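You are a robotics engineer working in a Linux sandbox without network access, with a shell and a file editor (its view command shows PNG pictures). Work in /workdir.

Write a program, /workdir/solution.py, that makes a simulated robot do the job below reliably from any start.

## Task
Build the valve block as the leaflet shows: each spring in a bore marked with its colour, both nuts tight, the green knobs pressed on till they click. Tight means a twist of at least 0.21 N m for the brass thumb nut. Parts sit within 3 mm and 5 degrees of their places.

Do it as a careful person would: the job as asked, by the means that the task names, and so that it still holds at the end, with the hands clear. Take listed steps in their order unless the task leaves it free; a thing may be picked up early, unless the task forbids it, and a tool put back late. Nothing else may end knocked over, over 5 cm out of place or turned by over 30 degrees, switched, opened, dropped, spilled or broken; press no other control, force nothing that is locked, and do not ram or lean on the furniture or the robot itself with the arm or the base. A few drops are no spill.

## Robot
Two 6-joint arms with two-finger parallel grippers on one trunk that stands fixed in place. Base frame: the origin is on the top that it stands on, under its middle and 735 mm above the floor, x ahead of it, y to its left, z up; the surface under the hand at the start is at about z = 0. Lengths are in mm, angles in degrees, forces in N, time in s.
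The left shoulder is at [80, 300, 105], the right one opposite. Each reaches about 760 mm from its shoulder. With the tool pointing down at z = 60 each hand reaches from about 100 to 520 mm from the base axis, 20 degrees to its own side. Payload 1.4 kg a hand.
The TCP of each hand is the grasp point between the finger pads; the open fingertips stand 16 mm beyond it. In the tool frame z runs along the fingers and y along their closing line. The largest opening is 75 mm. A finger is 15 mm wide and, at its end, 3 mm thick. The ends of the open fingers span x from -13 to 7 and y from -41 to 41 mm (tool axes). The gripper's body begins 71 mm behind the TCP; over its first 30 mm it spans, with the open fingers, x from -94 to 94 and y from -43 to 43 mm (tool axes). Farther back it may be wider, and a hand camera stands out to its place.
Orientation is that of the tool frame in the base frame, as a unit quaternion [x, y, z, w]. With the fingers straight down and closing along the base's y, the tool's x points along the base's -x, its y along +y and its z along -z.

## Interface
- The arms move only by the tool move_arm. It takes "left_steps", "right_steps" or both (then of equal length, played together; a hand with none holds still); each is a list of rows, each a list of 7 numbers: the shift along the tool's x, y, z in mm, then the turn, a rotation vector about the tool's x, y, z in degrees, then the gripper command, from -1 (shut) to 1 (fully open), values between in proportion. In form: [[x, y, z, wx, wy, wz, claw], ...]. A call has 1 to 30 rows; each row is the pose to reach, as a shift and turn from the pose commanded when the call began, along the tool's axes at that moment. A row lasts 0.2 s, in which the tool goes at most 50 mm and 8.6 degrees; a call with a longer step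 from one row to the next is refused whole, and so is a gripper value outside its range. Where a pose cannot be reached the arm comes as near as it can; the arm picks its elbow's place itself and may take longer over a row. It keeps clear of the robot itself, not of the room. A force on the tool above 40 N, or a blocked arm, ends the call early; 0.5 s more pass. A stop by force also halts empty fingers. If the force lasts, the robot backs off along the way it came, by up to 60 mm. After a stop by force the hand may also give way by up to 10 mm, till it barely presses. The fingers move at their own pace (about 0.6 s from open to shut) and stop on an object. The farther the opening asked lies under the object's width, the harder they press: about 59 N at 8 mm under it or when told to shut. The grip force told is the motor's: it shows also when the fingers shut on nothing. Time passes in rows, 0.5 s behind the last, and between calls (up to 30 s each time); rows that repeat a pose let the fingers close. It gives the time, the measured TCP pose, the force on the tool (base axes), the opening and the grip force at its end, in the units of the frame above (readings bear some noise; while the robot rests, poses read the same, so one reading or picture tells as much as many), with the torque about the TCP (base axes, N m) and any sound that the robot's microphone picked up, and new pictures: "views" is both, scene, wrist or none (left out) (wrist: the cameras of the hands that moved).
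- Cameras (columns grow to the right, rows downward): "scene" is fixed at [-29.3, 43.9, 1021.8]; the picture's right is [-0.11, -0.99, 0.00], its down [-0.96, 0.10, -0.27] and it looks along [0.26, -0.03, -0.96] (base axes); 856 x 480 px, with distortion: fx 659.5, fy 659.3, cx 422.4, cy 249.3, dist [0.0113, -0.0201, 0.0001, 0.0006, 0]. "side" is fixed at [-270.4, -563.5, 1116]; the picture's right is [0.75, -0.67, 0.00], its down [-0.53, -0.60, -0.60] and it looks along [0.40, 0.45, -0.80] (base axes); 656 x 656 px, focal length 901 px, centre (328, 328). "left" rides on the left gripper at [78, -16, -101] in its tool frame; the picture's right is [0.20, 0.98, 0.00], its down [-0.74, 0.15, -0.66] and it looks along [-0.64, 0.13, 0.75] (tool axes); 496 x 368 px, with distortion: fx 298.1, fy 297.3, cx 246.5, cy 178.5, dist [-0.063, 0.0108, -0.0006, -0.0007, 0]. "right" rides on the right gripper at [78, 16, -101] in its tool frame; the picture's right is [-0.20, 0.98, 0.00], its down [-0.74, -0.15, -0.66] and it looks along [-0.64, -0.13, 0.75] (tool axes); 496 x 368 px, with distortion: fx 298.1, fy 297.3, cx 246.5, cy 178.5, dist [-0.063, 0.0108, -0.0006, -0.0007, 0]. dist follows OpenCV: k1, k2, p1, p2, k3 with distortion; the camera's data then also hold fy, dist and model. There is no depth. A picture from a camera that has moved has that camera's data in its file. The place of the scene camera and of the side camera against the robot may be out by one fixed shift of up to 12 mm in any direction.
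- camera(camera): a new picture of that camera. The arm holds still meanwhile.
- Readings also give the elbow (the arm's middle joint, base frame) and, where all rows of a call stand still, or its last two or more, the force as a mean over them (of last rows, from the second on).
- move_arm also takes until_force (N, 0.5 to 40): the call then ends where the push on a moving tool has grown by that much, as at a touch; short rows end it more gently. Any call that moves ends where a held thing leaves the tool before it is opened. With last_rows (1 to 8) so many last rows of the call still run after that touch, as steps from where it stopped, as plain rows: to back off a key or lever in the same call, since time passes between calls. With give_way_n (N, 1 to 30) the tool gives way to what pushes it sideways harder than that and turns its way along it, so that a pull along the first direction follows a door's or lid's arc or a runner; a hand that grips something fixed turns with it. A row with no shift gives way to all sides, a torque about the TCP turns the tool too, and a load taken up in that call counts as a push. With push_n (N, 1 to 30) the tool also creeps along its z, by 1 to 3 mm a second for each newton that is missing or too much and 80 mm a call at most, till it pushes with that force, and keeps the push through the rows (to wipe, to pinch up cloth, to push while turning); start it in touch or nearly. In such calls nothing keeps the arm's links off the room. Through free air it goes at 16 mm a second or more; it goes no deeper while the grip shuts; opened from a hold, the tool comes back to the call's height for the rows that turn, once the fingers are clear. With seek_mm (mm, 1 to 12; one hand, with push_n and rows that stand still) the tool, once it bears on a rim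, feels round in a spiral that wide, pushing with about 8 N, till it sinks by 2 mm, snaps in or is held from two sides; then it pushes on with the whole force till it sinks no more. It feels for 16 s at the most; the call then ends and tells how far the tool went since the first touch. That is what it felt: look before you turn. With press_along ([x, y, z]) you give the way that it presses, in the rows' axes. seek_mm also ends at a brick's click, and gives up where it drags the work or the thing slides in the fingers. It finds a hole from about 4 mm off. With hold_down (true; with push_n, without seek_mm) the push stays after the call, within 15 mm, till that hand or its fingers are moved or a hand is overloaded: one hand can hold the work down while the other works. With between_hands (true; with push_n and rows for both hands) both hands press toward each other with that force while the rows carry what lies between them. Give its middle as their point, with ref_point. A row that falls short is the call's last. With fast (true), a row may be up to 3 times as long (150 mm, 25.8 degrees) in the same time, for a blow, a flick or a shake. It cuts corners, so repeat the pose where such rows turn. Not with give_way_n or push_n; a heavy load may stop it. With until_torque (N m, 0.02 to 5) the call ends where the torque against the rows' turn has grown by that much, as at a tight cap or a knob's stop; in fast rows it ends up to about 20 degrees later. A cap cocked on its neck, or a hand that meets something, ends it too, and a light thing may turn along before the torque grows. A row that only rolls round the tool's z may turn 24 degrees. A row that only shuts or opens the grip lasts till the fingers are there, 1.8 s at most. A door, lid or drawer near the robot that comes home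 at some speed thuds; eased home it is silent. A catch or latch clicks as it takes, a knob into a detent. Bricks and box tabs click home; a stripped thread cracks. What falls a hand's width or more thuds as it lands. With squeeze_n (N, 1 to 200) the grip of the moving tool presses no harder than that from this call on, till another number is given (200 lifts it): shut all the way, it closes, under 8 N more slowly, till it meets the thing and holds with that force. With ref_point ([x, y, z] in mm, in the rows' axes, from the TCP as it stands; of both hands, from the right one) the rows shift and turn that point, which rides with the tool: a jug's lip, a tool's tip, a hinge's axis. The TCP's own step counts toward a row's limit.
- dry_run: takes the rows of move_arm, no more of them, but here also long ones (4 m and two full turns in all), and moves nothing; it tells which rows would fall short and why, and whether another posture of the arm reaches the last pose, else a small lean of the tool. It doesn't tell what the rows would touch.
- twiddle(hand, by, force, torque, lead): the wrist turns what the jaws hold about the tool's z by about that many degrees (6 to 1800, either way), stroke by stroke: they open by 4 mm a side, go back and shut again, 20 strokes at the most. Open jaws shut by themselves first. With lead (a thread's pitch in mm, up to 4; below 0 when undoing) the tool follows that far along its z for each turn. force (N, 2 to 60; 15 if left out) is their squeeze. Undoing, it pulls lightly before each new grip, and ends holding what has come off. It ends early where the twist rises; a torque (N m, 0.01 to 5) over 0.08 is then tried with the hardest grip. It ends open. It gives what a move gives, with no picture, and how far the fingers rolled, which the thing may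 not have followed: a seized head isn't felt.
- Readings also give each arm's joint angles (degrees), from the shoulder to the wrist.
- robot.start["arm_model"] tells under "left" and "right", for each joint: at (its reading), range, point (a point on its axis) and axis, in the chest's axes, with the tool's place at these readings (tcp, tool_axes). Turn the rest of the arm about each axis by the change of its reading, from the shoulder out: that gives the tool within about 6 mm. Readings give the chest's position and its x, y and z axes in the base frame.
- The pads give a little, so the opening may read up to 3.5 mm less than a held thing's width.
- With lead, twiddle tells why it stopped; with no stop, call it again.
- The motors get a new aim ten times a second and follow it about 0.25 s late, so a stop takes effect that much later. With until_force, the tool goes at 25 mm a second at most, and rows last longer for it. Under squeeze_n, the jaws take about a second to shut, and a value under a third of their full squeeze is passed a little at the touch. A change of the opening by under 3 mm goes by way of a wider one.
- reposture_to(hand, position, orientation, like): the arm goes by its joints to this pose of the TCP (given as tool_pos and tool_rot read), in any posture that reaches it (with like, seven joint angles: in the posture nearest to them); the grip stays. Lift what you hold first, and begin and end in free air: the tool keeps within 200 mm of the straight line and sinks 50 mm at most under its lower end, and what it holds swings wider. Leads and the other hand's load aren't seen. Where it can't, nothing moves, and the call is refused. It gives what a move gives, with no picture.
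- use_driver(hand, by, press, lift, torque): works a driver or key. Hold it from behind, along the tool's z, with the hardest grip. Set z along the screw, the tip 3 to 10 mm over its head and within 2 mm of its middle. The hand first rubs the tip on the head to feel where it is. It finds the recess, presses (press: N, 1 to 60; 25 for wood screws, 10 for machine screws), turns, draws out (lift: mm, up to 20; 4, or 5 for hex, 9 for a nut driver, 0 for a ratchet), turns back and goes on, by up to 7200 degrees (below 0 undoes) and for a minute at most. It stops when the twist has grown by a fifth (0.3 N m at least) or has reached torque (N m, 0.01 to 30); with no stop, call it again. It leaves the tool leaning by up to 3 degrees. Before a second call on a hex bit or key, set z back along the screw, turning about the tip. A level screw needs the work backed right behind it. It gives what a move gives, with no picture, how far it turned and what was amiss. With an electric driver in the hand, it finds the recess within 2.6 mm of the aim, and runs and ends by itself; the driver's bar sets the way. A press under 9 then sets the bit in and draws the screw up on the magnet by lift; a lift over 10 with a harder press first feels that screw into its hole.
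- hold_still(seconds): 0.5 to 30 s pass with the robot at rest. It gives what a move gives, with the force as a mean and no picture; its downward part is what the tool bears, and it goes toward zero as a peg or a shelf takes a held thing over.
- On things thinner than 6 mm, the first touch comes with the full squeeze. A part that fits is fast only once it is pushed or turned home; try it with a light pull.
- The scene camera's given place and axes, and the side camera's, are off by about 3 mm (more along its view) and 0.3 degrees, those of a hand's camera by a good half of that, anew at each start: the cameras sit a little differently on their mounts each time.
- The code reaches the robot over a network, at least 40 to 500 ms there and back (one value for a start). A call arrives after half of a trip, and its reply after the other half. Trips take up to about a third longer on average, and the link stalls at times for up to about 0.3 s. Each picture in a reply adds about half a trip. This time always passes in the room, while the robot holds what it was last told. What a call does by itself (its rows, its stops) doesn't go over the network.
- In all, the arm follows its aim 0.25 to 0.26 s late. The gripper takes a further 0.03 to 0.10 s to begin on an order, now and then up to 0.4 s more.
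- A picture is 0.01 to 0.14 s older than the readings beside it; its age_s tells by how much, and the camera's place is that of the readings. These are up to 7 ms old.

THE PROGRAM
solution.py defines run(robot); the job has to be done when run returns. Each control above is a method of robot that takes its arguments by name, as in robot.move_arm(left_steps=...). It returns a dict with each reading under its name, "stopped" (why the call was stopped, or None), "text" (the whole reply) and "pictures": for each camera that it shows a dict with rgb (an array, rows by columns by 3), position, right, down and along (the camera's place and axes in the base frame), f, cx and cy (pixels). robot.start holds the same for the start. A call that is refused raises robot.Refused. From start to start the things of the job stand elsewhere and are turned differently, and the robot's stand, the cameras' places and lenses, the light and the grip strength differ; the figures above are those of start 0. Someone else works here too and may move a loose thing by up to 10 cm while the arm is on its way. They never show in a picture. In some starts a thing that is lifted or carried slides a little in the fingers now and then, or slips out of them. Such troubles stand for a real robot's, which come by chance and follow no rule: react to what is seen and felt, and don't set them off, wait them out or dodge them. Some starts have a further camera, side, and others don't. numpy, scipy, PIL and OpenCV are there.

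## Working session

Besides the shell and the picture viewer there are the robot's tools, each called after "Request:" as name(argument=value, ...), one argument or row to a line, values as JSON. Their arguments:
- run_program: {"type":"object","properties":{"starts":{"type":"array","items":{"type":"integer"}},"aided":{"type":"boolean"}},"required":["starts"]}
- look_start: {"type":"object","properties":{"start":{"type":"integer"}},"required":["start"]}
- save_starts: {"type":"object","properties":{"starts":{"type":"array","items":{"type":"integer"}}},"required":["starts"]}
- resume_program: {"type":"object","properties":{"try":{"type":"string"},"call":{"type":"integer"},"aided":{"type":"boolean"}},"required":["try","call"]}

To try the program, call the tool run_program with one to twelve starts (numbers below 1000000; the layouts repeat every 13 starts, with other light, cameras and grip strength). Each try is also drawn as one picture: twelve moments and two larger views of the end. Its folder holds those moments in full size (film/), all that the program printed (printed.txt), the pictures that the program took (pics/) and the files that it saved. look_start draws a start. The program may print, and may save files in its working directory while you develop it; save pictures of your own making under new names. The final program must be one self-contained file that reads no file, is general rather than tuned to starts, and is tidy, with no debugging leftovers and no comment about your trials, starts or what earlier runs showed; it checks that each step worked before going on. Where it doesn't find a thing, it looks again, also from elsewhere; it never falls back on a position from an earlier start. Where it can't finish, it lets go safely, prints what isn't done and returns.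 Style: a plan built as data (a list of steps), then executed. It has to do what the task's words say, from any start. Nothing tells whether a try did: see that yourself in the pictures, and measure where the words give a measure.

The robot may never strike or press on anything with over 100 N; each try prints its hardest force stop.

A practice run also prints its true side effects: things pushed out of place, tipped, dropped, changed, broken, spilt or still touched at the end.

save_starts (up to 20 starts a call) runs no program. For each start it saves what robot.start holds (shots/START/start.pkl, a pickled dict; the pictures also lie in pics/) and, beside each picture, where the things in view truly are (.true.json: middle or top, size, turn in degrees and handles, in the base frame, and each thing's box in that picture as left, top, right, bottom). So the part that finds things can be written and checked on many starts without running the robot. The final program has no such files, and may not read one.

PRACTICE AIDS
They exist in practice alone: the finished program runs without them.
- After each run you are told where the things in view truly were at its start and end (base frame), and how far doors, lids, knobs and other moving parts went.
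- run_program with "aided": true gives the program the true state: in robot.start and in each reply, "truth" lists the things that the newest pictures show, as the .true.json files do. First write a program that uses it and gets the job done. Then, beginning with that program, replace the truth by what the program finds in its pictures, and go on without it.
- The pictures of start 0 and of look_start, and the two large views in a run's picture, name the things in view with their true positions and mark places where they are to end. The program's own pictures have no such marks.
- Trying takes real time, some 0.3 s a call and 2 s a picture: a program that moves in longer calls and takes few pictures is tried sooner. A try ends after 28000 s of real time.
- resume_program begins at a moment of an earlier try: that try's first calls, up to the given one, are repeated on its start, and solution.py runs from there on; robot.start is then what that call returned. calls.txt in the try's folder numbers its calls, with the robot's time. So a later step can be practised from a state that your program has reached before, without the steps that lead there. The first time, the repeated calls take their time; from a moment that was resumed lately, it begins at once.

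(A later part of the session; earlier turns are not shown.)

```bash
cd /workdir; cat src/j_survey.py; cat src/d_arm.py
```

```text
# ---------------------------------------------------------------- looking round

# Postures of the left arm in degrees, without its first joint; the right arm's are their mirror images.
WIDE, OUTWARD, INWARD = (-2, 0, 82, -35, 105), (-8, 2, 84, 0, 0), (-20, 10, 84, 15, 105)
TUCKED, TUCKED_BACK = (-34, 26, 82, -36, 105), (-34, 26, 82, 36, -105)
SURE = 0.7
PARKED = (100, (-5, 8, 80, 0, 0))
ROUND = ([(turn, WIDE) for turn in (100, 70, 40, 10, -20, -45, -68)] + [(turn, OUTWARD) for turn in (-50, -15, 20, 55)]
         + [(turn, INWARD) for turn in (110, 55, 0, -55)] + [(turn, TUCKED) for turn in (-78, -45, -10, 30, 70, 115)]
         + [(turn, TUCKED_BACK) for turn in (15, 50, 85)])


def posture(arm, turn, rest):
    s = SIDE[arm.hand]
    return np.radians(np.array([turn, *rest]) * (s, 1, 1, 1, s, s)) + arm.offset


class Scout:
    """Finds the body and the parts with the hands' cameras, and calibrates the arms on them."""

    def __init__(self, bench):
        self.bench, self.arms = bench, bench.arms
        self.views, self.sightings, self.ruled_out = [], [], []

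    def go(self, arm, goal, look=False):
        if goal is None:
            raise Trouble("the %s arm cannot reach its goal" % arm.hand)
        other = self.bench.other(arm)
        if np.abs(other.q - posture(other, *PARKED))[:3].max() > 0.35:
            self.park(other)
        return arm.follow(self.bench.way(arm, goal), look=look)

    def park(self, arm):
        arm.follow(self.bench.way(arm, posture(arm, *PARKED)))

    def stand_back(self):
        """From the starting pose, up and round to the side."""
        for arm in self.arms.values():
            arm.opening = 2.0
            arm.follow(arm.sweep(np.r_[arm.q[0], posture(arm, *PARKED)[1:]]) + arm.sweep(posture(arm, *PARKED), np.r_[arm.q[0], posture(arm, *PARKED)[1:]]))

    def look_round(self, turned=0.0):
        """Each hand in turn passes high over its half of the bench."""
        self.views = []
        for arm in self.arms.values():
            arm.opening = 2.0
            self.views += [arm.follow(arm.sweep(posture(arm, turn + turned, rest)), look=True) for turn, rest in ROUND]
            arm.follow(arm.sweep(posture(arm, *PARKED)))

    def survey(self):
        self.stand_back()
        for turned in (0.0, 12.0, 6.0):
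            self.look_round(turned)
            if sum(map(self.note_body, self.views)):
                break
        else:
            raise Trouble("the valve body is nowhere to be seen")
        self.adjust()
        self.take_stock()
        for arm in self.arms.values():
            self.study_body(arm)
            self.adjust()
        self.take_stock()

    def survey_again(self, turned):
        """Looks round anew, also for parts that have fallen over."""
        bench = self.bench
        standing = [part for part in bench.loose() if not part.moved and part.upright]
        for arm in self.arms.values():
            self.park(arm)
        self.look_round(turned)
        self.take_stock()
        for kind in KINDS.values():
            if kind.steps and self.misses(kind):
                for part in self.spot(kind, self.trusted_views(), Grid(*BENCH, 3.0), 10):
                    rivals = [other for other in bench.loose() if other.kind.steps and distances(other.middle[None], part.solids())[0] < 5]
                    if all(other.score < part.score for other in rivals):
                        bench.parts = [other for other in bench.parts if other not in rivals] + [part]
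        for part in bench.loose():
            part.moved = not (part.upright and any(p.kind is part.kind and norm(p.middle - part.middle) < 6 for p in standing))
        bench.chart()

    def misses(self, kind):
        return sum(part.kind is kind and part.score > SURE for part in self.bench.parts) < kind.count

    def note_body(self, view):
        """Searches a picture for the body, without help from earlier ones."""
        found = search_body(view)
        if found:
            fit, colours = found
            if self.bench.body is None:
                self.bench.body = Body(frame(rot_z(yaw_of(fit.pose)), (*fit.pose[:2, 3], BODY_HEIGHT)), colours)
            if fit.pose[:3, 0] @ self.bench.body.pose[:3, 0] < 0:
                fit.pose = fit.pose @ frame(rot_z(math.pi))
            self.sightings.append(Sighting(view, self.bench.body, fit))
            view.arm.calibrated = True
        return bool(found)

    def trusted_views(self):
        return [view for view in self.views if view.arm.calibrated]

    def adjust(self):
        """Calibrates, fits the body anew in every picture that shows enough of it, and calibrates again."""
        body = self.bench.body
        calibrate(self.arms, self.sightings)
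        views = self.trusted_views()
        self.sightings = [s for s in self.sightings if s.thing is not body]
        for view in views:
            replace_view(view)
            fit = fit_outline(view, body_outline(body.colours), body.pose, (8, 8, 8, 0.03, 0.03, 0.03))
            if fit.count > 50 and fit.share > 0.6:
                self.sightings.append(Sighting(view, body, fit))
        calibrate(self.arms, self.sightings)
        for view in self.views:
            replace_view(view)

    def take_stock(self):
        """Lists the loose parts anew and charts the bench."""
        bench, views = self.bench, self.trusted_views()
        bench.map_surfaces(views)
        bench.parts = bench.fitted()
        for kind in KINDS.values():
            bench.parts += self.find_round(kind, views) if kind.steps else self.find_plate(kind, views)
        bench.chart()

    def find_round(self, kind, views):
        bench, found = self.bench, []
        for rest in kind.rests:
            for score, x, y in search(views, Grid(*BENCH, 2.0), rest + kind.height, kind.look, kind.radius):
                borne = bench.share_round(bench.cork if rest else bench.bare, x, y, kind.radius + 10) > 0.3
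                apart = distances(np.array([(x, y, 25.0)]), bench.body.solids())[0] > kind.radius - 3
                apart &= all(norm(other.pose[:2, 3] - (x, y)) > 21 for other in found)
                if score > 0.35 and borne and apart and bench.share_round(bench.bare, x, y, 110) > 0.15:
                    found.append(self.doubted(Part(kind, shift(x, y, rest), score * (1.0 if rest == kind.rests[0] else 0.4))))
        return found

    def doubted(self, part):
        """The part, less sure for each close look that has found none there."""
        part.score *= 0.4 ** sum(other.kind is part.kind and norm((other.middle - part.middle)[:2]) < 12 for other in self.ruled_out)
        return part

    def likely_places(self, kind, views, grid, known):
        """Where the pictures agree on a small patch of a kind's tint, on the bench or on what stands there; best first."""
        bench, places = self.bench, []
        cells = bench.grid.index(grid.points(0.0))
        wood, cork = (cv2.dilate(surface.astype(np.uint8), disc(20, bench.grid.cell))[cells] > 0 for surface in (bench.bare, bench.cork))
        for rest in (0.0, 10.0, RACK_HEIGHT, 30.0, BODY_HEIGHT + 2, BODY_HEIGHT + 14):
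            total, count = mosaic(views, grid, rest + kind.radius, *kind.tint)
            near, far = (cv2.GaussianBlur(total / (count + 0.5), (0, 0), size * kind.radius / grid.cell) for size in (0.6, 2.5))
            share, some = np.zeros(grid.shape, np.float32), np.nonzero(near - far > 0.1)
            apart = distances(grid.points(rest + kind.radius)[some], known)
            borne = (wood[some] & (rest <= 10)) | (cork[some] & (rest <= RACK_HEIGHT)) | (apart < kind.radius + 8)
            share[some] = (near - far)[some] * borne * (apart > 0.6 * kind.radius)
            places += [(score, np.array([x, y, rest + kind.radius])) for score, x, y in peaks(share, grid, 20.0, 0.1)]
        places = [place for _, place in sorted(places, key=lambda p: -p[0])]
        return [place for k, place in enumerate(places) if all(norm((place - better)[:2]) > 18 for better in places[:k])]

    def spot(self, kind, views, grid, most, again=None):
        """Parts of a kind in any attitude, other than those known for sure; again is one to find anew."""
        sure = [part for part in self.bench.parts if part is not again and part.score > SURE]
        known, found = MAST + ARM_PLATES + [s for thing in [self.bench.body] + sure for s in thing.solids()], []
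        places = [apply(again.pose, (0, 0, kind.steps[0][0] / 2))] if again else []
        for place in (places + self.likely_places(kind, views, grid, known))[:most]:
            near = sorted((v for v in views if v.sees(v.project(place))), key=lambda v: norm(v.pose[:3, 3] - place))[:5]
            part = fit_round(kind, near, place, [again.pose] if again else []) if near else None
            if part and part.score > 0.55 and distances(part.middle[None], known)[0] > 2:
                found.append(self.doubted(part))
        return [part for k, part in enumerate(found) if all(norm(part.middle - other.middle) > 12 for other in found[:k])]

    def find_plate(self, kind, views):
        if self.bench.fitted(kind.name):
            return []
        grid = Grid(*BENCH, 4.0)
        total, count = mosaic(views, grid, 16.0, kind.look)
        cells = grid.points(25.0)
        likely = cv2.dilate(self.bench.bare.astype(np.uint8), disc(45, self.bench.grid.cell))[self.bench.grid.index(cells)]
        total[distances(cells.reshape(-1, 3), self.bench.body.solids()).reshape(grid.shape) < 5] = 0
        for _, x, y, yaw in search_plate(total / (count + 1e-3), grid, likely):
            place = np.array([x, y, 10.0])
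            near = sorted((v for v in views if v.sees(v.project(place))), key=lambda v: norm(v.pose[:3, 3] - place))[:6]
            fit = fit_plate(kind, near, frame(rot_z(yaw), place)) if near else None
            if fit and fit.share > 0.45:
                return [Part(kind, fit.pose)]
        return []

    def close_looks(self, target, count=2, pitches=(0, 15, 30)):
        """Pictures of a place from nearby, with a clear sight and from sides as far apart as can be had."""
        arms, choice = sorted(self.bench.usable_arms(), key=lambda arm: norm(arm_base(arm.hand) - target)), []
        for (arm, handy), (reach, near) in itertools.product(zip(arms, (1.0, 0.6)), ((220, 1.0), (300, 0.75))):
            arm.opening = 2.0
            choice += [(arm, q, handy * near * np.clip(clear / 22, 0.2, 1)) for q, clear in self.bench.viewpoints(arm, target, reach, pitches)]
        if not choice:
            raise Trouble("no hand can look at that place")
        sides = unit(np.array([(arm.pose_at(q) @ arm.mount)[:3, 3] - target for arm, q, _ in choice]))
        merits = np.array([merit for _, _, merit in choice])
        chosen = [int(np.argmax(merits * (1 + 0.3 * np.linalg.norm(sides - merits @ sides / merits.sum(), axis=1))))]
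        while len(chosen) < count:
            chosen.append(int(np.argmax(merits * np.linalg.norm(sides[:, None] - sides[chosen], axis=2).min(1).clip(0, 1))))
        return [self.go(*choice[k][:2], look=True) for k in sorted(chosen, key=lambda k: arms.index(choice[k][0]))]

    def examine(self, part, within=20.0):
        """Finds how a part lies from close by."""
        kind, at, views = part.kind, part.middle[:2], self.close_looks(part.middle, 3)
        if kind.steps:
            found = self.spot(kind, views, Grid(at - within - 50, at + within + 50, 2.0), 4, part)
        else:
            fit = fit_plate(kind, views, part.pose)
            found = [Part(kind, fit.pose, fit.share)] * (fit.share > 0.45)
        found = [other for other in found if norm(other.middle[:2] - at) < within]
        print("  examine", kind.name, part.middle, [(round(p.score, 2), p.middle, p.pose[:3, 2], round(np.degrees(yaw_of(p.pose)))) for p in found], "call", self.arms["left"].robot.n)  #dev
        if not found:
            self.ruled_out.append(part)
            raise Trouble("the %s is not where it was" % kind.name)
        part.pose, part.moved = max(found, key=lambda other: other.score - norm(other.middle[:2] - at) / 300).pose, False

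    def study_body(self, arm, count=6):
        """Close looks at the body from postures as unlike each other as can be had."""
        target = self.bench.body.pose[:3, 3]
        for reach in (210, 300, 400, 480):
            choice = [q for q, _ in self.bench.viewpoints(arm, target, reach, (0, 15, 30), 40.0, 55.0)]
            if len(choice) >= 3:
                break
        chosen = []
        while choice and len(chosen) < count:
            apart = [min([norm((q - p) * (2, 2, 2, 2, 2, 1)) for p in chosen] or [abs(q[5])]) for q in choice]
            chosen.append(choice.pop(int(np.argmax(apart))))
        for q in sorted(chosen, key=lambda q: -q[5] * SIDE[arm.hand]):
            self.views.append(self.go(arm, q, look=True))
            self.note_body(self.views[-1])
# ---------------------------------------------------------------- one arm

FRICTION_BAND = np.radians([0.22, 0.55, 0.48, 0.3, 0.33, 0.35])
JOINT_STIFFNESS = np.array([80.0, 80.0, 80.0, 10.0, 10.0, 10.0]) * 1000


class Trouble(Exception):
    """A step did not work."""


class Hitch(Trouble):
    """A step has to be planned anew, but the bench is as it is known."""


class Arm:
    """Keeps the commanded pose and maps between true poses and what the motors read."""

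    def __init__(self, robot, hand):
        self.robot, self.hand = robot, hand
        self.offset, self.stand = np.zeros(6), frame()
        self.first_mount = self.mount = self.find_mount(robot.start)
        self.command = read_pose(robot.start, hand)
        self.lead, self.sag = np.zeros(6), np.zeros(6)
        self.opening = FULL_OPENING
        self.gain = 1.0
        self.held, self.grip, self.held_width = None, None, 0.0
        self.heard, self.calibrated, self.adrift, self.barred = "", False, False, []
        self.take_readings(robot.start)

    def find_mount(self, reply):
        """The camera's true place in the tool frame, from how the open fingers show in its picture."""
        picture = reply["pictures"][self.hand]
        given = inv(read_pose(reply, self.hand)) @ View(picture).pose
        fit = fit_outline(View(picture, given), lambda eye: finger_outline(reply[self.hand + "_width"], eye), frame(),
                          (3, 3, 3, 0.002, 0.002, 0.002), (10, 7, 4, 2.5, 2))
        return inv(fit.pose) @ given if fit.share > 0.5 else given

    def take_readings(self, reply):
        pose, angles = read_pose(reply, self.hand), read_joints(self.hand, reply[self.hand + "_joint angles"])
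        pose[:3, :3] = rot(0.6 * gap(pose, forward(self.hand, angles))[3:]) @ pose[:3, :3]
        q = inverse(self.hand, pose)
        self.read = angles if q is None else angles + wrap(q - angles)
        self.width = reply[self.hand + "_width"]
        self.heard += " " + reply["heard"] if reply.get("heard") else ""
        self.reply = reply

    @property
    def q(self):
        return self.read + self.offset

    @property
    def pose(self):
        return self.pose_at(self.q)

    def pose_at(self, q):
        return self.stand @ forward(self.hand, q + flex(q))

    def solve(self, F, margin=0.025):
        """True joint angles for a true pose, or None if the joints don't allow it."""
        q = inverse(self.hand, inv(self.stand) @ F)
        return q - flex(q) if q is not None and joint_margin(q - flex(q) - self.offset) > margin else None

    def lifted(self, F, rise):
        """True joint angles for the tool so far above F, leaning outward as little as the wrist needs."""
        axis = unit(np.cross(F[:3, 3] - arm_base(self.hand), UP))
        postures = (self.solve(nudge(F, np.r_[0, 0, rise, lean * axis])) for lean in np.arange(0, 0.6, 0.03))
        return next((q for q in postures if q is not None), None)

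    def line(self, goal, step=15.0, start=None):
        """Joint angles along the straight way to a pose."""
        start = self.pose if start is None else start
        d = gap(start, goal)
        n = int(max(norm(d[:3]) / step, norm(d[3:]) / (step * 0.004))) + 1
        path = [self.solve(nudge(start, d * k / n), 0.0) for k in range(1, n + 1)]
        return None if any(q is None for q in path) else path

    def sweep(self, goal, start=None, pace=1.0):
        """Joint angles along the joints' own way to a posture, eased at both ends."""
        start = self.q if start is None else start
        poses = [forward(self.hand, start + (goal - start) * t) for t in np.linspace(0, 1, 9)]
        steps = np.array([gap(a, b) for a, b in zip(poses, poses[1:])])
        size = 8 / pace * max(np.linalg.norm(steps[:, :3], axis=1).max() / 36, np.linalg.norm(steps[:, 3:], axis=1).max() / 0.105)
        shares = np.ones(int(size) + 1) if size < 1.5 else np.r_[0.5, np.ones(int(size)), 0.5]
        return [start + (goal - start) * t for t in np.cumsum(shares) / shares.sum()]

    def balls(self, width=None, part=None, grip=None):
        """The hand, and the part that it holds or would hold, as balls in the tool frame."""
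        part, grip = (self.held, self.grip) if part is None else (part, grip)
        balls = hand_balls(self.hand, max(self.width, self.opening) if width is None else width)
        if part is None:
            return balls
        load = part.balls()
        return np.vstack([balls, np.c_[apply(grip, load[:, :3]), load[:, 3]]])

    def aim(self, q, push=0.0):
        """What to tell the motors so that the soft, rubbing joints go to q and press down by push."""
        spring = jacobian(self.hand, q)[2] * ((self.held.weight if self.held else 0.0) - push) / JOINT_STIFFNESS
        aim = q - self.offset + self.sag + FRICTION_BAND * self.lead + spring
        return forward(self.hand, np.clip(aim, JOINT_LOW + 0.002, JOINT_HIGH - 0.002))

    def aims(self, path, push):
        out, last = [], self.q
        for q, force in zip(path, np.broadcast_to(push, len(path))):
            self.lead = np.clip(self.lead + (q - last) / 0.002, -1, 1)
            out.append(self.aim(q, force))
            last = q
        return out

    def play(self, poses, look=False, **options):
        """Sends poses as the motors are to read them; gives the last reply."""
        if self.adrift:
            self.regain_command()
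        rows, last = [], self.command
        for pose in poses:
            d = gap(last, pose)
            n = int(max(norm(d[:3]) / 47, norm(d[3:]) / 0.14)) + 1
            rows += [nudge(last, d * k / n) for k in range(1, n + 1)]
            last = pose
        claw = 2 * self.opening / FULL_OPENING - 1
        while rows:
            n = 1
            while n < min(30, len(rows)) and norm(gap(self.command, rows[n])[3:]) < 2.6:
                n += 1
            part, rows = rows[:n], rows[n:]
            steps = [inv(self.command) @ pose for pose in part]
            steps = [[float(a) for a in (*D[:3, 3], *np.degrees(rot_vec(D[:3, :3])), claw)] for D in steps]
            views = "wrist" if look and not rows else "none"
            reply = self.robot.move_arm(**{self.hand + "_steps": steps}, views=views, **options)
            self.take_readings(reply)
            self.command = part[-1]
            self.check_move(reply)
        return self.reply

    def check_move(self, reply):
        stopped = reply["stopped"] or "out of reach" in reply["text"] and "out of reach"
        if stopped:
            self.regain_command()
        if self.held and (self.width < 0.85 * self.held_width - 2 or "left the tool" in str(stopped)):
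            part, self.held = self.held, None
            with contextlib.suppress(Trouble):
                self.open(self.held_width + 9)
            raise Trouble("the %s slipped out of the %s hand" % (part.kind.name, self.hand))
        if stopped == "out of reach" or "robot's body" in str(stopped):
            self.barred.append(self.read)
            raise Hitch("the %s arm was kept from its goal" % self.hand)
        if stopped:
            raise Trouble("the %s arm was %s" % (self.hand, stopped))

    def regain_command(self):
        """After the robot has moved by itself, sets its commanded pose to where the tool stands."""
        self.command, self.lead, self.adrift = forward(self.hand, self.read), np.zeros(6), True
        with contextlib.suppress(self.robot.Refused):
            self.take_readings(self.robot.reposture_to(
                hand=self.hand, position=[float(a) for a in self.command[:3, 3]],
                orientation=[float(a) for a in Rotation.from_matrix(self.command[:3, :3]).as_quat()]))
            self.adrift = False

    def follow(self, path, push=0.0, look=False, rest=False, **options):
        """Moves along a path of true joint angles. With rest, the motors end without strain; with look, gives the
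        picture at the end."""
        if path is None:
            raise Trouble("the %s arm cannot go that way" % self.hand)
        aims = self.aims(path, push)
        if look or rest:
            self.lead = np.zeros(6)
            aims += [aims[-1], self.aim(path[-1])]
        reply = self.play(aims, look, **options)
        return self.view(reply["pictures"][self.hand]) if look else None

    def reach(self, *goals, step=7.0, look=False):
        """Goes straight from goal to goal through free air, and learns from its miss how the joints sag."""
        path, start = [], self.pose
        for goal in goals:
            leg = self.line(goal, step, start)
            if leg is None:
                raise Trouble("the %s arm cannot go that way" % self.hand)
            path, start = path + leg, goal
        view = self.follow(path, look=look, rest=True)
        self.sag = np.clip(self.sag + 0.3 * np.clip(path[-1] - self.q, -0.005, 0.005), -0.008, 0.008)
        return view

    def centre(self, goal, point, lever=0.0, within=0.6):
        """Small turns of the wrist alone bring a point of the tool (and, by that lever, its heading) over its goal."""
        for _ in range(3):
            miss = np.r_[(apply(goal, point) - apply(self.pose, point))[:2], gap(self.pose, goal)[5]]
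            if norm(miss * (1, 1, lever)) < within:
                break
            J = jacobian(self.hand, self.q)[:, 3:]
            J[:3] += np.cross(J[3:].T, self.pose[:3, :3] @ point).T
            turn = np.r_[0, 0, 0, np.clip(np.linalg.solve(J[[0, 1, 5]], miss * (1, 1, lever > 0)), -0.02, 0.02)]
            self.follow([self.q + turn], rest=True)

    def rise(self, by, look=False):
        """Lifts the tool straight up."""
        start = self.pose
        path = [self.lifted(start, z) for z in np.linspace(0, by, int(by / 9) + 2)[1:]]
        return self.follow([q for q in path if q is not None] or None, look=look)

    def twist(self):
        """The clockwise twist that the tool gives, in N m: as the last joint strains, and as the robot reckons it."""
        strain = self.read[5] - inverse(self.hand, self.command)[5]
        return (strain - FRICTION_BAND[5]) * JOINT_STIFFNESS[5] / 1000, self.reply[self.hand + "_torque"][2]

    def grasp(self, squeeze):
        self.opening = 0.0
        self.play([self.command], squeeze_n=float(squeeze))
        self.held_width = self.width

    def open(self, width):
        self.opening = min(width, FULL_OPENING)
        self.play([self.command])

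    def look(self):
        reply = self.robot.camera(camera=self.hand)
        return self.view(reply["pictures"][self.hand])

    def view(self, picture):
        view = View(picture, self.pose @ self.mount)
        view.arm, view.read = self, self.read
        view.free = gripper_mask(view, self.mount, self.width)
        if self.held:
            view.hide(apply(self.pose @ self.grip, self.held.balls()[:, :3]))
        self.gain = view.balance(self.gain)
        return view
```

```bash
cd /workdir; cat src/h_parts.py; cat src/c_space.py; cat src/e_block.py; cat exp/dev.py; cat dv.py t24.py
```

```text
# ---------------------------------------------------------------- the parts
# A part's frame lies in the middle of its foot, z up.

LINER_TOP, STEM_TOP = 2.0, 39.5


def liner_crown(eye):
    return Outline().circle((0, 0, 42.2), 7.95, 24, "light", 1)


def liner_rings(eye):
    outline, front = liner_crown(eye), ring(40)[ring(40) @ unit(eye * (1, 1, 0)) > 0.3]
    for z in (6.0, 22.0, 38.0):
        outline.add(12.5 * front + z * UP, UP, "light", DARK_LINE, front)
    return outline


def liner_outline(eye):
    return liner_rings(eye).circle((0, 0, 42.2), 12.25, 30, "warmth", 1)


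def liner_all_round(eye):
    outline = liner_rings(eye).circle((0, 0, 1.8), 7.95, 24, "light", 1, -UP)
    return outline.cylinder(eye, 2, 42, 12.3, "warmth", 1, ends=(False, False), weight=0.5)


def spool_crown(eye):
    return Outline().cylinder(eye, 39, 62.2, 3.6, "brass", ends=(False, True))


def spool_outline(eye):
    return Outline().cylinder(eye, 30, 62.2, 3.6, "brass", ends=(False, True))


def whole_spool_outline(eye):
    return spool_outline(eye).cylinder(eye, 0.8, 24.5, 7.4, "brass", ends=(True, False))


def spool_all_round(eye):
    return spool_outline(eye).cylinder(eye, 0.5, 8, 7.4, "brass", ends=(True, False)).cylinder(eye, 18, 24.5, 7.4, "brass", ends=(False, False))


def gasket_outline(eye):
    outline = plate_edges(Outline(), 1.5, "red", -1)
    for x in BORES:
        outline.circle((x, 0, 1.5), 13.3, 24, "red", 1)
    for x in STUDS:
        outline.circle((x, 0, 1.5), 4.6, 12, "red", 1)
    return outline


def cover_crown(eye):
    return plate_edges(Outline(), 12.0, "sheen", -1)


def cover_outline(eye):
    outline = cover_crown(eye)
    for x in (*BORES, *STUDS):
        outline.circle((x, 0, 12.0), 5.9, 14, "light", 0)
    return outline


def nut_outline(eye):
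    return Outline().cylinder(eye, 7, 15.5, 13.3, "brass")


def nut_all_round(eye):
    if eye[2] > 0:
        return nut_outline(eye).circle((0, 0, 15.5), 4.2, 16, "light", 1)
    outline = Outline().cylinder(eye, 7, 15.8, 13.3, "brass", ends=(False, True))
    return outline.circle((0, 0, 1.6), 4.0, 16, "light", 1, -UP).circle((0, 0, 1.6), 9.6, 24, "light", 0, -UP)


def knob_outline(eye):
    return Outline().cylinder(eye, 0.3, 13.2, 10.75, "green")


def knob_all_round(eye):
    return knob_outline(eye).circle((0, 0, 0.3), 4.2, 16, "light", 1, -UP)


class Kind:
    """A kind of part, of which the job takes count.
    steps: (height of the top, radius) of each round section; a plate has none. two_way: both its ends are alike.
    rests: the heights at which its foot may wait. look: what it is searched by as it waits; tint: a channel and the
    level above which it shows there, however it lies.
    outline, whole, crown, all_round: its edges as they show where it waits, in the hand, once fitted, and overturned.
    tips, squeeze: how far above its foot the fingertips hold it, and how hard.
    mouth, depths, home: the heights of its foot above the body's top where it meets its seat, where its way down is
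    checked, the last being where it is let go, and where it ends."""

    def __init__(self, name, count, height, weight, steps, rests, look, outline, tips, squeeze, mouth, depths, home,
                 whole=None, crown=None, all_round=None, tint=None, two_way=False):
        self.name, self.count, self.height, self.weight, self.steps, self.two_way = name, count, height, weight, steps, two_way
        self.rests, self.look, self.tint = rests, look, tint
        self.outline, self.whole, self.crown, self.all_round = outline, whole or outline, crown or outline, all_round or outline
        self.tips, self.squeeze = tips, squeeze
        self.mouth, self.depths, self.release, self.home = mouth, depths, depths[-1], home
        self.radius = max(r for _, r in steps) if steps else HALF_WIDTH
        self.width = 2 * steps[-1][1] if steps else 2 * HALF_WIDTH


def spring_kind(colour, level):
    return Kind(colour + " spring", 2, 18.0, 0.0, [(18.0, 7.0)], (RACK_HEIGHT, 0.0), lambda top: spring_score(top, colour + "ness", level),
                lambda eye: Outline().cylinder(eye, 0.5, 16, 6.85, colour), tint=(colour + "ness", level + 0.03), two_way=True,
                tips=11.0, squeeze=35.0, mouth=LINER_TOP, depths=(-7.0,), home=-42.0)


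RACK_HEIGHT, REST_HEIGHT = 20.0, 14.0
KINDS = {kind.name: kind for kind in (
    Kind("liner", 4, 44.0, 0.8, [(44.0, 12.5)], (0.0,), liner_score, liner_outline, crown=liner_crown,
         all_round=liner_all_round, tint=("ringed", 0.5), two_way=True,
         tips=28.0, squeeze=50.0, mouth=0.0, depths=(-8.0, -22.0), home=-42.0),
    spring_kind("red", 0.15),
    spring_kind("blue", 0.0),
    Kind("spool", 4, 63.0, 0.4, [(25.0, 7.5), (63.0, 3.5)], (5.0, 0.0), spool_score, spool_outline, whole=whole_spool_outline,
         crown=spool_crown, all_round=spool_all_round, tint=("brassness", 0.14),
         tips=40.0, squeeze=40.0, mouth=LINER_TOP, depths=(-6.0, -22.0), home=-23.5),
    Kind("gasket", 1, 2.0, 0.3, None, (REST_HEIGHT, 0.0), "orange", gasket_outline,
         tips=-2.5, squeeze=25.0, mouth=STUD_HEIGHT, depths=(24.0, 14.0, 3.5), home=0.0),
    Kind("cover", 1, 12.0, 3.6, None, (0.0, REST_HEIGHT + 2), "steel", cover_outline, crown=cover_crown,
         tips=2.5, squeeze=60.0, mouth=STEM_TOP, depths=(32.0, 24.0, 13.0, 2.5), home=2.0),
    Kind("nut", 2, 16.0, 0.5, [(16.0, 13.4)], (0.0,), lambda top: nut_score(top.at(top.z - 2)), nut_outline,
         all_round=nut_all_round, tint=("brassness", 0.14),
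         tips=6.0, squeeze=40.0, mouth=STUD_HEIGHT, depths=(24.0, 20.0), home=20.3),
    Kind("knob", 4, 15.0, 0.1, [(15.0, 11.0)], (0.0,), lambda top: knob_score(top.at(top.z - 6)), knob_outline,
         all_round=knob_all_round, tint=("greenness", 0.05),
         tips=3.0, squeeze=50.0, mouth=STEM_TOP, depths=(34.0,), home=30.0))}


class Part:
    """score: how sure it is that this is such a part; moved: it is no longer as it was found, and needs a close look;
    seat: its pose in the body's frame once it is fitted."""

    def __init__(self, kind, pose, score=1.0):
        self.kind, self.pose, self.score, self.weight = kind, pose, score, kind.weight
        self.moved, self.seat = False, None

    @property
    def middle(self):
        return apply(self.pose, (0, 0, self.kind.height / 2))

    @property
    def upright(self):
        return self.pose[2, 2] > 0.9 or not self.kind.steps

    def solids(self):
        if not self.kind.steps:
            return [solid(self.pose @ shift(z=self.kind.height / 2), HALF_LENGTH, HALF_WIDTH, self.kind.height / 2)]
        return [solid(self.pose @ shift(z=top / 2), 0, 0, top / 2, radius) for top, radius in self.kind.steps]

    def balls(self):
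        """Points on its skin, in its own frame, as balls of no size."""
        if self.kind.steps:
            points = np.vstack([ring(8) * radius + (0, 0, z) for top, radius in self.kind.steps for z in (0, top / 2, top)])
        else:
            points = np.array([(x, y, z) for x in np.linspace(-HALF_LENGTH, HALF_LENGTH, 25)
                               for y in (-HALF_WIDTH, 0, HALF_WIDTH) for z in (0, self.kind.height)])
        return np.c_[points, np.zeros(len(points))]

    def fit(self, body, x, z):
        self.seat = shift(x, 0, z)
        self.pose = body.pose @ self.seat

    def skin(self):
        return apply(self.pose, self.balls()[:, :3])

    def settled(self):
        """Itself, set onto the bench if it is about there."""
        lowest = min(self.pose[2, 3] + z * self.pose[2, 2] for z in (0, self.kind.steps[0][0]))
        lowest -= self.kind.radius * math.sin(tilt_of(self.pose))
        self.pose = shift(z=-lowest * (lowest < 2.5)) @ self.pose
        return self

    def resting(self):
        """The pose that it takes, standing or lying, when it is let go like this on the bench."""
        axis, half = self.pose[:3, 2], self.kind.height / 2
        if abs(axis[2]) > 0.7:
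            return frame(rot_z(yaw_of(self.pose)), self.middle * (1, 1, 0))
        R = rot_z(math.atan2(axis[1], axis[0])) @ rot_y(math.pi / 2)
        return frame(R, self.middle * (1, 1, 0) + self.kind.radius * UP - half * R[:, 2])

    def lies_on(self, plate):
        local = apply(inv(plate.pose), self.skin())
        over = (np.abs(local[:, :2]) < (HALF_LENGTH + 2, HALF_WIDTH + 2)).all(1)
        return bool(over.any()) and local[over, 2].mean() > plate.kind.height / 2


class Body:
    """The valve body, and the colour that each bore is marked with."""

    def __init__(self, pose, colours):
        self.pose, self.colours = pose, colours

    def solids(self):
        return [solid(self.pose @ shift(z=-BODY_HEIGHT / 2), HALF_LENGTH, HALF_WIDTH + 3, BODY_HEIGHT / 2)] + [
            solid(self.pose @ shift(x, 0, STUD_HEIGHT / 2), 0, 0, STUD_HEIGHT / 2, 4.0) for x in STUDS]


def fit_plate(kind, views, guess):
    """A plate near that pose as the pictures have it: lying flat, unless it is clearly propped up."""
    def at(z, pitch=0.0, roll=0.0):
        return frame(rot_z(yaw_of(guess)) @ rot_y(pitch) @ rot_x(roll), (*guess[:2, 3], z))

    def best(starts, spread):
        return max((fit_outline(views, kind.outline, start, spread, reaches) for start in starts
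                    for reaches in ((10, 7, 4, 2.5, 2), (5, 3.5, 2.5, 2))), key=lambda fit: fit.count)

    flat = best([at(z) for z in kind.rests], (15, 15, 1, 0.002, 0.002, 0.1))
    free = best([guess, at(18, 0.15), at(18, -0.15), at(10, 0, 0.3), at(10, 0, -0.3)], (15, 15, 10, 0.15, 0.15, 0.1))
    return flat if flat.count > 0.9 * free.count else free


def fit_round(kind, views, place, guesses=()):
    """A round part whose thickest section is about at that place, as the pictures have it: standing either way up or
    lying flat, unless it is clearly propped up. Its score is the share of its edges that the better pictures show."""
    def merit(fit):
        return fit.count * fit.share

    turns = [np.eye(3)] + [rot_x(math.pi)] * (not kind.two_way)
    turns += [rot_z(yaw) @ rot_y(math.pi / 2) for yaw in np.radians(np.arange(0, 180 if kind.two_way else 360, 20))]
    starts = [frame(R, place - R[:, 2] * kind.steps[0][0] / 2) for R in turns] + list(guesses)
    fits = sorted((fit_outline(views, kind.all_round, start, (8, 8, 5, 0.002, 0.002, 0.25), (8, 4)) for start in starts), key=merit)
    flat = max((fit_outline(views, kind.all_round, fit.pose, (5, 5, 5, 0.002, 0.002, 0.15), (5, 3.5, 2.5, 2)) for fit in fits[-4:]), key=merit)
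    free = fit_outline(views, kind.all_round, flat.pose, (8, 8, 8, 0.2, 0.2, 0.15), (9, 6, 4, 2.5, 2))
    pose = (free if merit(free) > 1.25 * merit(flat) else flat).pose
    outline = kind.outline if kind.two_way and pose[2, 2] > 0.9 else kind.all_round
    each = sorted((fit_outline(view, outline, pose, (2, 2, 0.5, 0.002, 0.002, 0.02), (4, 2.5, 2)) for view in views), key=merit)
    return Part(kind, pose, float(np.mean([fit.share * min(fit.count / 20, 1) for fit in each[len(each) // 3:]]))).settled()
# ---------------------------------------------------------------- room to move

def solid(F, hx, hy, hz, round_by=0.0):
    """A box about F with half sizes hx, hy, hz, grown in its x-y plane by round_by (so also a cylinder)."""
    return np.r_[F[:3, :3].ravel(), F[:3, 3], hx, hy, hz, round_by]


def rod(a, b, radius):
    a, b = np.asarray(a, float), np.asarray(b, float)
    return solid(frame(axes_along(b - a), (a + b) / 2), 0, 0, norm(b - a) / 2, radius)


def axes_along(z):
    z = unit(np.asarray(z, float))
    x = unit(np.cross((0.0, 1.0, 0.0) if abs(z[1]) < 0.9 else (1.0, 0.0, 0.0), z))
    return np.array([x, np.cross(z, x), z]).T


def distances(points, solids):
    """Signed distance of each point from the nearest solid."""
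    if not len(solids):
        return np.full(len(points), 1e3)
    S = np.asarray(solids)
    local = np.abs((points[None] - S[:, None, 9:12]) @ S[:, :9].reshape(-1, 3, 3)) - S[:, None, 12:15]
    x, y, z = local[..., 0], local[..., 1], local[..., 2]
    flat = np.hypot(np.maximum(x, 0), np.maximum(y, 0)) + np.minimum(np.maximum(x, y), 0) - S[:, 15:]
    return (np.hypot(np.maximum(flat, 0), np.maximum(z, 0)) + np.minimum(np.maximum(flat, z), 0)).min(0)


def near_solids(solids, centre, reach):
    S = np.asarray(solids).reshape(-1, 16)
    return S[np.linalg.norm(S[:, 9:12] - centre, axis=1) - np.linalg.norm(S[:, 12:15], axis=1) - S[:, 15] < reach]


FULL_OPENING = 75.0
# A finger's cross sections in the tool frame: z, front x, back x, thickness.
FINGER = np.array([(16, 6, -7, 3), (9, 7, -13, 4), (0, 7, -19, 5), (-11, 7, -25, 6.8), (-20, 7, -30, 10.5),
                   (-31, 7, -36, 15), (-42, 8, -44, 19.5), (-53, 8, -60, 24), (-62, 9, -94, 24)], float)
FINGER_POINTS = np.array([(x, y, z) for z, front, back, thick in FINGER for y in (0.0, thick)
                          for x in np.linspace(front, back, int((front - back) / 9) + 2)])
HAND_BODY = np.array([(x, y, -81, 10) for x in np.linspace(2, -84, 6) for y in np.linspace(-34, 34, 5)], float)
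MAST = [rod((0, 0, 0), (0, 0, 100), 58), rod((0, -4, 100), (-220, -8, 700), 30)]


def hand_balls(hand, width):
    """Balls (x, y, z, radius) in the tool frame that stand for the fingers, the gripper's body and the camera."""
    one = FINGER_POINTS + (0, width / 2, 0)
    points = np.vstack([one, one * (1, -1, 1)])
    y = -16 * SIDE[hand]
    return np.vstack([np.c_[points, np.zeros(len(points))], HAND_BODY,
                      [(86, y, -110, 19), (50, y / 2, -112, 9), (-44, 0, -110, 36), (-80, 0, -92, 20)]])


def clears_bench(tool, balls):
    """Whether the fingertips stay just above the bench, and the rest of the hand well above it."""
    return (apply(tool, balls[:, :3])[:, 2] - balls[:, 3] - 6 * (balls[:, 2] < -40)).min() > 0.4


def link_balls(hand, q):
    """Balls in the base frame for the wrist and the forearm."""
    _, p, axes = chain(hand, q)
    along = [p[2] + (p[3] - p[2]) * t for t in (0.0, 0.35, 0.7, 1.0)]
    return np.c_[np.array(along + [p[4], p[4] + 68 * axes[4]]), (50, 42, 42, 45, 40, 46)]


def foot_solids(hand, q):
    """An arm's foot and shoulder, as large as the robot takes them when it keeps clear of itself."""
    _, p, axes = chain(hand, q)
    foot, shoulder = p[0] * (1, 1, 0), p[1] - 7 * UP - 0.15 * (p[1] - p[0])
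    return [solid(shift(*foot), 42, 110, 55), rod(foot, p[0], 59), rod(shoulder - 19 * axes[1], shoulder + 19 * axes[1], 56)]


def own_solids(hand, q):
    p = chain(hand, q)[1]
    return foot_solids(hand, q) + [rod(p[1], p[2], 38)]


def arm_solids(hand, q):
    """An arm with the wide berth that the other one gives it; its foot comes first."""
    F, p, axes = chain(hand, q)
    return [rod(p[0] * (1, 1, 0), p[0] + 35 * UP, 52), rod(p[1], p[2] + 40 * unit(p[2] - p[1]), 75), rod(p[2], p[3], 80),
            rod(p[3], p[4] + 80 * axes[4], 75), solid(F @ shift(0, 0, -80), 120, 85, 120)]


def gripper_mask(view, mount, width, margin=4, behind=-45.0):
    """1 where the hand's camera looks past its own gripper, of whose fingers all counts from x = behind on."""
    mask = np.zeros(view.raw.shape[:2], np.uint8)
    to_camera = inv(mount)
    pieces = [[(x, y, z) for x in (11, -60) for y in (-46, 46) for z in (-61, -100)]]
    for s in (1, -1):
        for a, b in zip(FINGER[:-1], FINGER[1:]):
            pieces.append([(x, s * (width / 2 + y), z) for z, front, back, thick in (a, b)
                           for x in (front, max(back + 3, behind)) for y in (0, thick - 0.5)])
    for piece in pieces:
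        uv = view.pixels(apply(to_camera, piece))
        cv2.fillConvexPoly(mask, cv2.convexHull(np.round(uv).astype(np.int32)), 1)
    return 1.0 - cv2.dilate(mask, cv2.getStructuringElement(cv2.MORPH_ELLIPSE, (2 * margin + 1,) * 2)).astype(np.float32)


def finger_outline(width, eye):
    """The open fingers' silhouette in the tool frame, as seen from eye."""
    outline = Outline()
    edges = (((6.5, 2.55, 14), (7, 5.7, -6), 10, 1), ((7, 6.55, -12), (7, 20.7, -46), 16, 1), ((-13, -0.15, 8), (-42, 0.15, -40), 20, -1))
    for s in (1, -1):
        for a, b, n, way in edges:
            a, b = ((np.array(p) + (0, width / 2, 0)) * (1, s, 1) for p in (a, b))
            out = unit(np.cross(b - a, eye - a))
            face = unit(np.cross(out, b - a))
            outline.line(a, b, out * np.sign(out[1] * s * way), n, "light", 1, face * np.sign(face @ (eye - a)))
        outline.add((6, s * (width / 2 + 1.2), 15.2), UP, "light", 1, np.array([1.0, 0.0, 0.0]), 5.0)
    return outline
# ---------------------------------------------------------------- the valve body
# Its frame lies in the middle of its top face, x along the row of bores, z up.

BODY_HEIGHT = 50.0
HALF_LENGTH, HALF_WIDTH = 116.0, 25.0
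BORES = (np.arange(4) - 1.5) * 38.0
STUDS, STUD_HEIGHT = (-100.0, 100.0), 32.0
TOP_MARKS = np.array([(x, y, 0.0) for x in BORES for y in (-19.5, 19.5)])
ACROSS = np.array([0.0, 1.0, 0.0])


def plate_edges(outline, z, channel, sign, weight=1.0):
    for s in (1, -1):
        outline.line((-112, s * HALF_WIDTH, z), (112, s * HALF_WIDTH, z), (0, s, 0), 28, channel, sign, weight=weight)
        outline.line((s * HALF_LENGTH, -22, z), (s * HALF_LENGTH, 22, z), (s, 0, 0), 10, channel, sign, weight=weight)
    return outline


def body_outline(colours, covered=False):
    outline = Outline()
    for x, colour in zip(BORES, colours):
        for s in (1, -1):
            outline.patch((x, s * 25.1, -10), (12, 0, 0), (0, 0, 6.2), 8, 4, colour, -1, face=s * ACROSS)
            if not covered:
                outline.patch((x, s * 19.5, 0), (12, 0, 0), (0, 3.5, 0), 8, 3, colour, -1)
    return outline


def coloured_spots(view):
    spots = [(centre, "red") for centre, _, _ in blobs(view.channel("redness") * view.free > 0.22, 14, 4000)]
    return spots + [(centre, "blue") for centre, _, _ in blobs(view.channel("blueness") * view.free > 0.14, 14, 4000)]


def search_body(view):
    """Looks for the two rows of colour marks anywhere in a picture; gives the body's fit and its bores' colours."""
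    spots = coloured_spots(view)
    if len(spots) < 8:
        return None
    uv, names = np.array([s[0] for s in spots]), np.array([s[1] for s in spots])
    flat = view.on_plane(uv, BODY_HEIGHT)[:, :2] @ (1, 1j)
    model, found = TOP_MARKS[:, :2] @ (1, 1j), {}
    for i, j in zip(*np.nonzero((np.abs(np.abs(flat[:, None] - flat) - 39) < 12) & (names[:, None] == names))):
        expected = flat[i] + (model - model[2]) * (flat[j] - flat[i]) / 39j
        for _ in range(3):
            apart = np.abs(expected[:, None] - flat)
            pick, close = apart.argmin(1), apart.min(1) < 13
            if close.sum() < 5:
                break
            basis = np.c_[TOP_MARKS[:, :2], np.ones(8)]
            expected = basis @ np.linalg.lstsq(basis[close], flat[pick[close]], rcond=None)[0]
        if close.all() and len(set(pick)) == 8 and (names[pick[::2]] == names[pick[1::2]]).all():
            found[tuple(pick)] = None
    best = None
    for pick in map(list, found):
        middle, along = flat[pick].mean(), flat[pick[6:]].sum() - flat[pick[:2]].sum()
        start = frame(rot_z(np.angle(along)), (middle.real, middle.imag, BODY_HEIGHT))
        start = fit_points(view, TOP_MARKS, uv[pick], start, (60, 60, 60, 0.2, 0.2, 0.3))
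        colours = [str(name) for name in names[pick[::2]]]
        fit = fit_outline(view, body_outline(colours), start, (30, 30, 30, 0.15, 0.15, 0.2), (3, 2.5, 2))
        if fit.count > 120 and tilt_of(fit.pose) < 0.4 and (best is None or fit.count > best[0].count):
            best = fit, colours
    return best
import pickle, traceback, zlib, time as _time
np.set_printoptions(precision=2,suppress=True,linewidth=200)
NOTES=[]; STATES=[]; T0=_time.time()
def note(s): NOTES.append(s); print('##',s)
class Logged:
    def __init__(self,robot):
        self.robot=robot; self.start=robot.start; self.Refused=robot.Refused; self.n=0
        self.f=open('log.pkl','wb'); self.put('start',{},robot.start)
    def put(self,name,kw,r):
        pickle.dump((name,kw,dict(r,wall=_time.time()-T0,cpu=_time.process_time())),self.f); self.f.flush()
    def __getattr__(self,name):
        fn=getattr(self.robot,name)
        def call(**kw):
            try: r=fn(**kw)
            except self.Refused as e:
                note('REFUSED %s %s'%(name,e)); raise
            self.n+=1; self.put(name,kw,r)
            if r.get('heard') and 'snap' not in r['heard']: note('heard %s call %d'%(r['heard'],self.n))
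            if r.get('stopped'): note('stopped %s call %d'%(r['stopped'],self.n))
            return r
        return call
def report(job):
    b=job.bench; print('body',b.body.pose[:3,3],round(np.degrees(yaw_of(b.body.pose)),2),b.body.colours,'call',job.robot.n)
    for a in b.arms.values(): print(' ',a.hand,a.calibrated,np.degrees(a.offset),a.stand[:3,3],np.degrees(rot_vec(a.stand[:3,:3])))
    for k in KINDS: print(' ',k,' '.join('(%.0f,%.0f,%.0f %.2f%s%s)'%(*p.pose[:3,3],p.score,' M'*p.moved,' L'*(not p.upright)) for p in b.loose(k)))
    cnt={k:len(b.loose(k))+len(b.fitted(k)) for k in KINDS}; note('stock '+' '.join(str(v) for v in cnt.values()))
def save_state(job):
    b=job.bench
    arms={h:{k:copy.deepcopy(v) for k,v in a.__dict__.items() if k not in('robot','reply','held')} for h,a in b.arms.items()}
    STATES.append(dict(n=job.robot.n,arms=arms,body=(b.body.pose,b.body.colours),parts=[(p.kind.name,p.pose,p.score,p.seat) for p in b.parts],moved=[p.moved for p in b.parts],cork=b.cork,
        bare=b.bare,height=b.height.astype(np.float16),to_do=[tuple(s) for s in job.to_do]))
    pickle.dump(STATES,open('states.pkl','wb'))
def load_state(robot,path,n):
    st=[s for s in pickle.load(open(path,'rb')) if s['n']<=n][-1]; arms={}
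    for h,d in st['arms'].items():
        a=Arm.__new__(Arm); a.adrift=False; a.barred=[]; a.held_width=0; a.__dict__.update(d); a.robot=robot; a.held=None; arms[h]=a
        if robot is not None: a.take_readings(robot.start)
    b=Bench(arms); b.body=Body(*st['body']); b.bare=st['bare']; b.height=st['height'].astype(float)
    b.field=distance_field(b.height,5.)
    for name,P,score,seat in st['parts']: b.parts.append(Part(KINDS[name],P,score)); b.parts[-1].seat=seat
    b.cork=st.get('cork',np.zeros_like(b.bare))
    for p,m in zip(b.parts,st.get('moved',())): p.moved=m
    job=Job.__new__(Job); job.robot=robot; job.bench=b; job.scout=Scout(b); job.handler=Handler(job.scout); job.planner=job.handler.planner
    job.actions={"put in": job.assemble, "lay on": job.assemble, "press on": job.assemble, "screw on": job.screw_on}
    job.to_do=[Step(*s) for s in st['to_do']]
    if robot is not None: robot.n=st['n']
    return job
def summary(job):
    print('SUMMARY left',len(job.to_do),'calls',job.robot.n,'wall %.0f cpu %.0f'%(_time.time()-T0,_time.process_time()),'MB',__import__('resource').getrusage(0).ru_maxrss//1024); print('\n'.join(n[:110] for n in NOTES[-10:]))
def find_state(robot,pattern):
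    import glob
    q={h:read_joints(h,robot.start[h+'_joint angles']) for h in HANDS}
    d,path,n=min((sum(norm(st['arms'][h]['read']-q[h]) for h in HANDS),p,st['n']) for p in glob.glob('/workdir/runs/%s/states.pkl'%pattern) for st in pickle.load(open(p,'rb')))
    print('state',path,n,d); return path,n
from lib import *
import pickle,glob,os
from scipy.optimize import least_squares
np.set_printoptions(precision=2,suppress=True,linewidth=170)
def load(d,most=10**6):
    if isinstance(d,int): d=glob.glob(f'runs/{d:03d}_*')[0]
    out=[]
    with open(d+'/log.pkl','rb') as f:
        while len(out)<most:
            try: out.append(pickle.load(f))
            except Exception: break
    return out
class Fake:
    def __init__(s,start): s.start=start
def views_of(L):
    arms={h:Arm(Fake(L[0][2]),h) for h in HANDS}; V=[]
    for n,(name,kw,r) in enumerate(L):
        if 'left_tool_pos' in r:
            for a in arms.values(): a.take_readings(r)
        for h in HANDS:
            if n and h in r.get('pictures',{}):
                v=arms[h].view(r['pictures'][h]); v.n=n; v.width=arms[h].width; V.append(v)
    return arms,V
def sheet(ims,name='v/a.png',cols=4,scale=1):
    ims=[np.clip(i,0,255).astype(np.uint8) for i in ims]; ims=[cv2.cvtColor(i,cv2.COLOR_GRAY2RGB) if i.ndim==2 else i for i in ims]
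    ims+=[ims[0]*0]*(-len(ims)%cols)
    W=np.vstack([np.hstack(ims[i:i+cols]) for i in range(0,len(ims),cols)])
    if scale!=1: W=cv2.resize(W,None,fx=scale,fy=scale,interpolation=cv2.INTER_AREA if scale<1 else cv2.INTER_CUBIC)
    cv2.imwrite(name,W[...,::-1])
def label(im,t,at=(4,14),c=(255,255,0)):
    im=np.ascontiguousarray(np.clip(im,0,255).astype(np.uint8)); cv2.putText(im,str(t),at,0,.5,c,1); return im
def draw_outline(image, view, outline, F, colour=(255, 255, 0), zoom=1):
    shape = outline(apply(inv(F),view.pose[:3,3])) if callable(outline) else outline
    for part in shape.parts:
        for u in view.project(apply(F, part[0])):
            if np.abs(u).max() < 3000:
                cv2.circle(image, tuple(int(a) for a in (u + 0.5) * zoom), 1 if zoom > 1 else 0, colour, -1)
def ortho(V,x0,x1,y0,y1,z=0,res=1.0,how='median'):
    xs=np.arange(x1,x0,-res); ys=np.arange(y1,y0,-res); P=np.stack(list(np.meshgrid(xs,ys,indexing='ij'))+[np.full((len(xs),len(ys)),z)],-1)
    best=np.full(P.shape[:2],-1.); out=np.zeros(P.shape[:2]+(3,),np.float32)
    for v in V:
        uv=v.project(P); ok=v.sees(uv); sc=unit(v.pose[:3,3]-P)[...,2]*ok-(~ok)*5
        m=sc>best; out[m]=sample(v.rgb,uv[m]); best[m]=sc[m]
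    return out
def replay(d,nsurvey=None):
    """calibrated scout from a log"""
    L=load(d); arms,V=views_of(L); b=Bench(arms); sc=Scout(b)
    tags=pickle.load(open(d+'/tags.pkl','rb')) if os.path.exists(d+'/tags.pkl') else []
    sc.views=[v for v in V if (not tags or v.n<tags[0][0])][:nsurvey]
    for v in sc.views: sc.note_body(v)
    sc.adjust(); sc.adjust()
    for v in V:
        replace_view(v); v.free=gripper_mask(v,v.arm.mount,v.width)
    return L,sc,V,tags
def crop(v,p,half=50,zoom=3,im=None):
    u=v.project(np.asarray(p,float)); M=np.array([[zoom,0,(half-u[0])*zoom],[0,zoom,(half-u[1])*zoom]])
    return cv2.warpAffine(v.rgb if im is None else im,M,(int(2*half*zoom),)*2,flags=cv2.INTER_CUBIC)
def closeups():
    D=pickle.load(open('close.pkl','rb'))
    for s,k,P,v in D: v.rgb=v.rgb.astype(np.float32); v.free=v.free.astype(np.float32)
    return D
def residuals(v,o,F,reach=3):
    out=[]
    for part in o.parts:
        at,uv,n,w=match_edges(v,Outline([part]),inv(v.pose)@F,reach); m=w>.5
        if m.sum()<2: out.append(np.nan); continue
        P=apply(F,at[m]); out.append(np.median(((uv[m]-v.project(P))*n[m]).sum(1)*np.linalg.norm(P-v.pose[:3,3],axis=1)/298))
    return out
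def track(d,first=0,last=999):
    """per call: commanded minus read joints (deg)"""
    L=load(d); cmd={h:read_pose(L[0][2],h) for h in HANDS}; arms={h:Arm(Fake(L[0][2]),h) for h in HANDS}; prev={h:arms[h].read for h in HANDS}
    for n,(name,kw,r) in enumerate(L):
        if name=='reposture_to': cmd[kw['hand']]=frame(Rotation.from_quat(kw['orientation']).as_matrix(),kw['position'])
        if name!='move_arm': continue
        for h in HANDS:
            if h+'_steps' in kw:
                s=np.array(kw[h+'_steps'][-1]); cmd[h]=cmd[h]@frame(rot(np.radians(s[3:6])),s[:3]); arms[h].take_readings(r)
                q=inverse(h,cmd[h])
                if first<=n<=last: print(n,h[0],len(kw[h+'_steps']),'t%.1f'%r['time'],'moved',np.degrees(arms[h].read-prev[h]),'lag',np.degrees(q-arms[h].read),'w',r[h+'_width'],r['stopped'] or '')
                prev[h]=arms[h].read
def chart_image(b,zoom=3,x0=-130,x1=640,y0=-720,y1=720):
    H=b.height; im=np.zeros(H.shape+(3,),np.uint8); im[:]=(90,90,90); im[b.bare]=(200,180,140); im[H==20]=(150,80,40)
    m=(H>0)&(H!=20); im[m]=np.c_[np.clip(H[m]*2,0,255),0*H[m],np.full(m.sum(),120)]
    im=np.ascontiguousarray(cv2.resize(im,None,fx=zoom,fy=zoom,interpolation=cv2.INTER_NEAREST))
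    px=lambda p:(int((p[1]-b.grid.low[1])/5*zoom+zoom/2),int((p[0]-b.grid.low[0])/5*zoom+zoom/2))
    C={'liner':(255,255,255),'red spring':(255,0,0),'blue spring':(0,0,255),'spool':(255,200,0),'nut':(255,255,0),'knob':(0,200,0),'gasket':(255,100,0),'cover':(0,255,255)}
    for p in b.parts+[b.body]:
        k=getattr(p,'kind',None)
        if k and k.steps: cv2.circle(im,px(p.pose[:3,3]),int(k.radius/5*zoom),C[k.name],-1)
        else: cv2.polylines(im,[np.array([px(apply(p.pose,(x,y,0))) for x,y in((116,25),(116,-25),(-116,-25),(-116,25))])],True,C[k.name] if k else (0,0,0),2)
    a,c=px((x0,y0)),px((x1,y1)); return im[a[1]:c[1],a[0]:c[0]][::-1,::-1]
import json
def truth(s): return json.load(open(glob.glob(f'shots/{s%13}/pics/*scene*.true.json')[0]))['things']
def surveyed(d,nv=34):
    L=load(d); arms,V=views_of(L); b=Bench(arms); sc=Scout(b); sc.views=V[:nv]
    for v in sc.views: sc.note_body(v)
    sc.adjust(); return L,sc,V
from dv import *
def resumed(d):
    L=load(d); st=pickle.load(open(d+'/states.pkl','rb')); job=load_state(None,d+'/states.pkl',10**6); V=[]
    n0=st[-1]['n']-(len(L)-1) if len(sys.argv)<99 else 0
    return L,job,n0
def views_at(d,n0,a,b):
    L=load(d); job=load_state(None,d+'/states.pkl',10**6); V=[]
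    for n,(name,kw,r) in enumerate(L):
        for h in HANDS:
            if n and a<=n+n0<=b and h in r.get('pictures',{}):
                arm=job.bench.arms[h]
                k=n
                while 'left_tool_pos' not in L[k][2]: k-=1
                arm.take_readings(L[k][2]); v=arm.view(r['pictures'][h]); v.n=n+n0; V.append(v)
    return job,V
import sys
if __name__=='__main__':
    d,n0,a,b=sys.argv[1],*map(int,sys.argv[2:5]); job,V=views_at(d,n0,a,b)
    if len(sys.argv)>5: p=np.array(list(map(float,sys.argv[5:8]))); sheet([label(crop(v,p,40,3),v.n) for v in V],cols=4)
    else: sheet([label(v.rgb,v.n) for v in V],cols=4,scale=.6)
```

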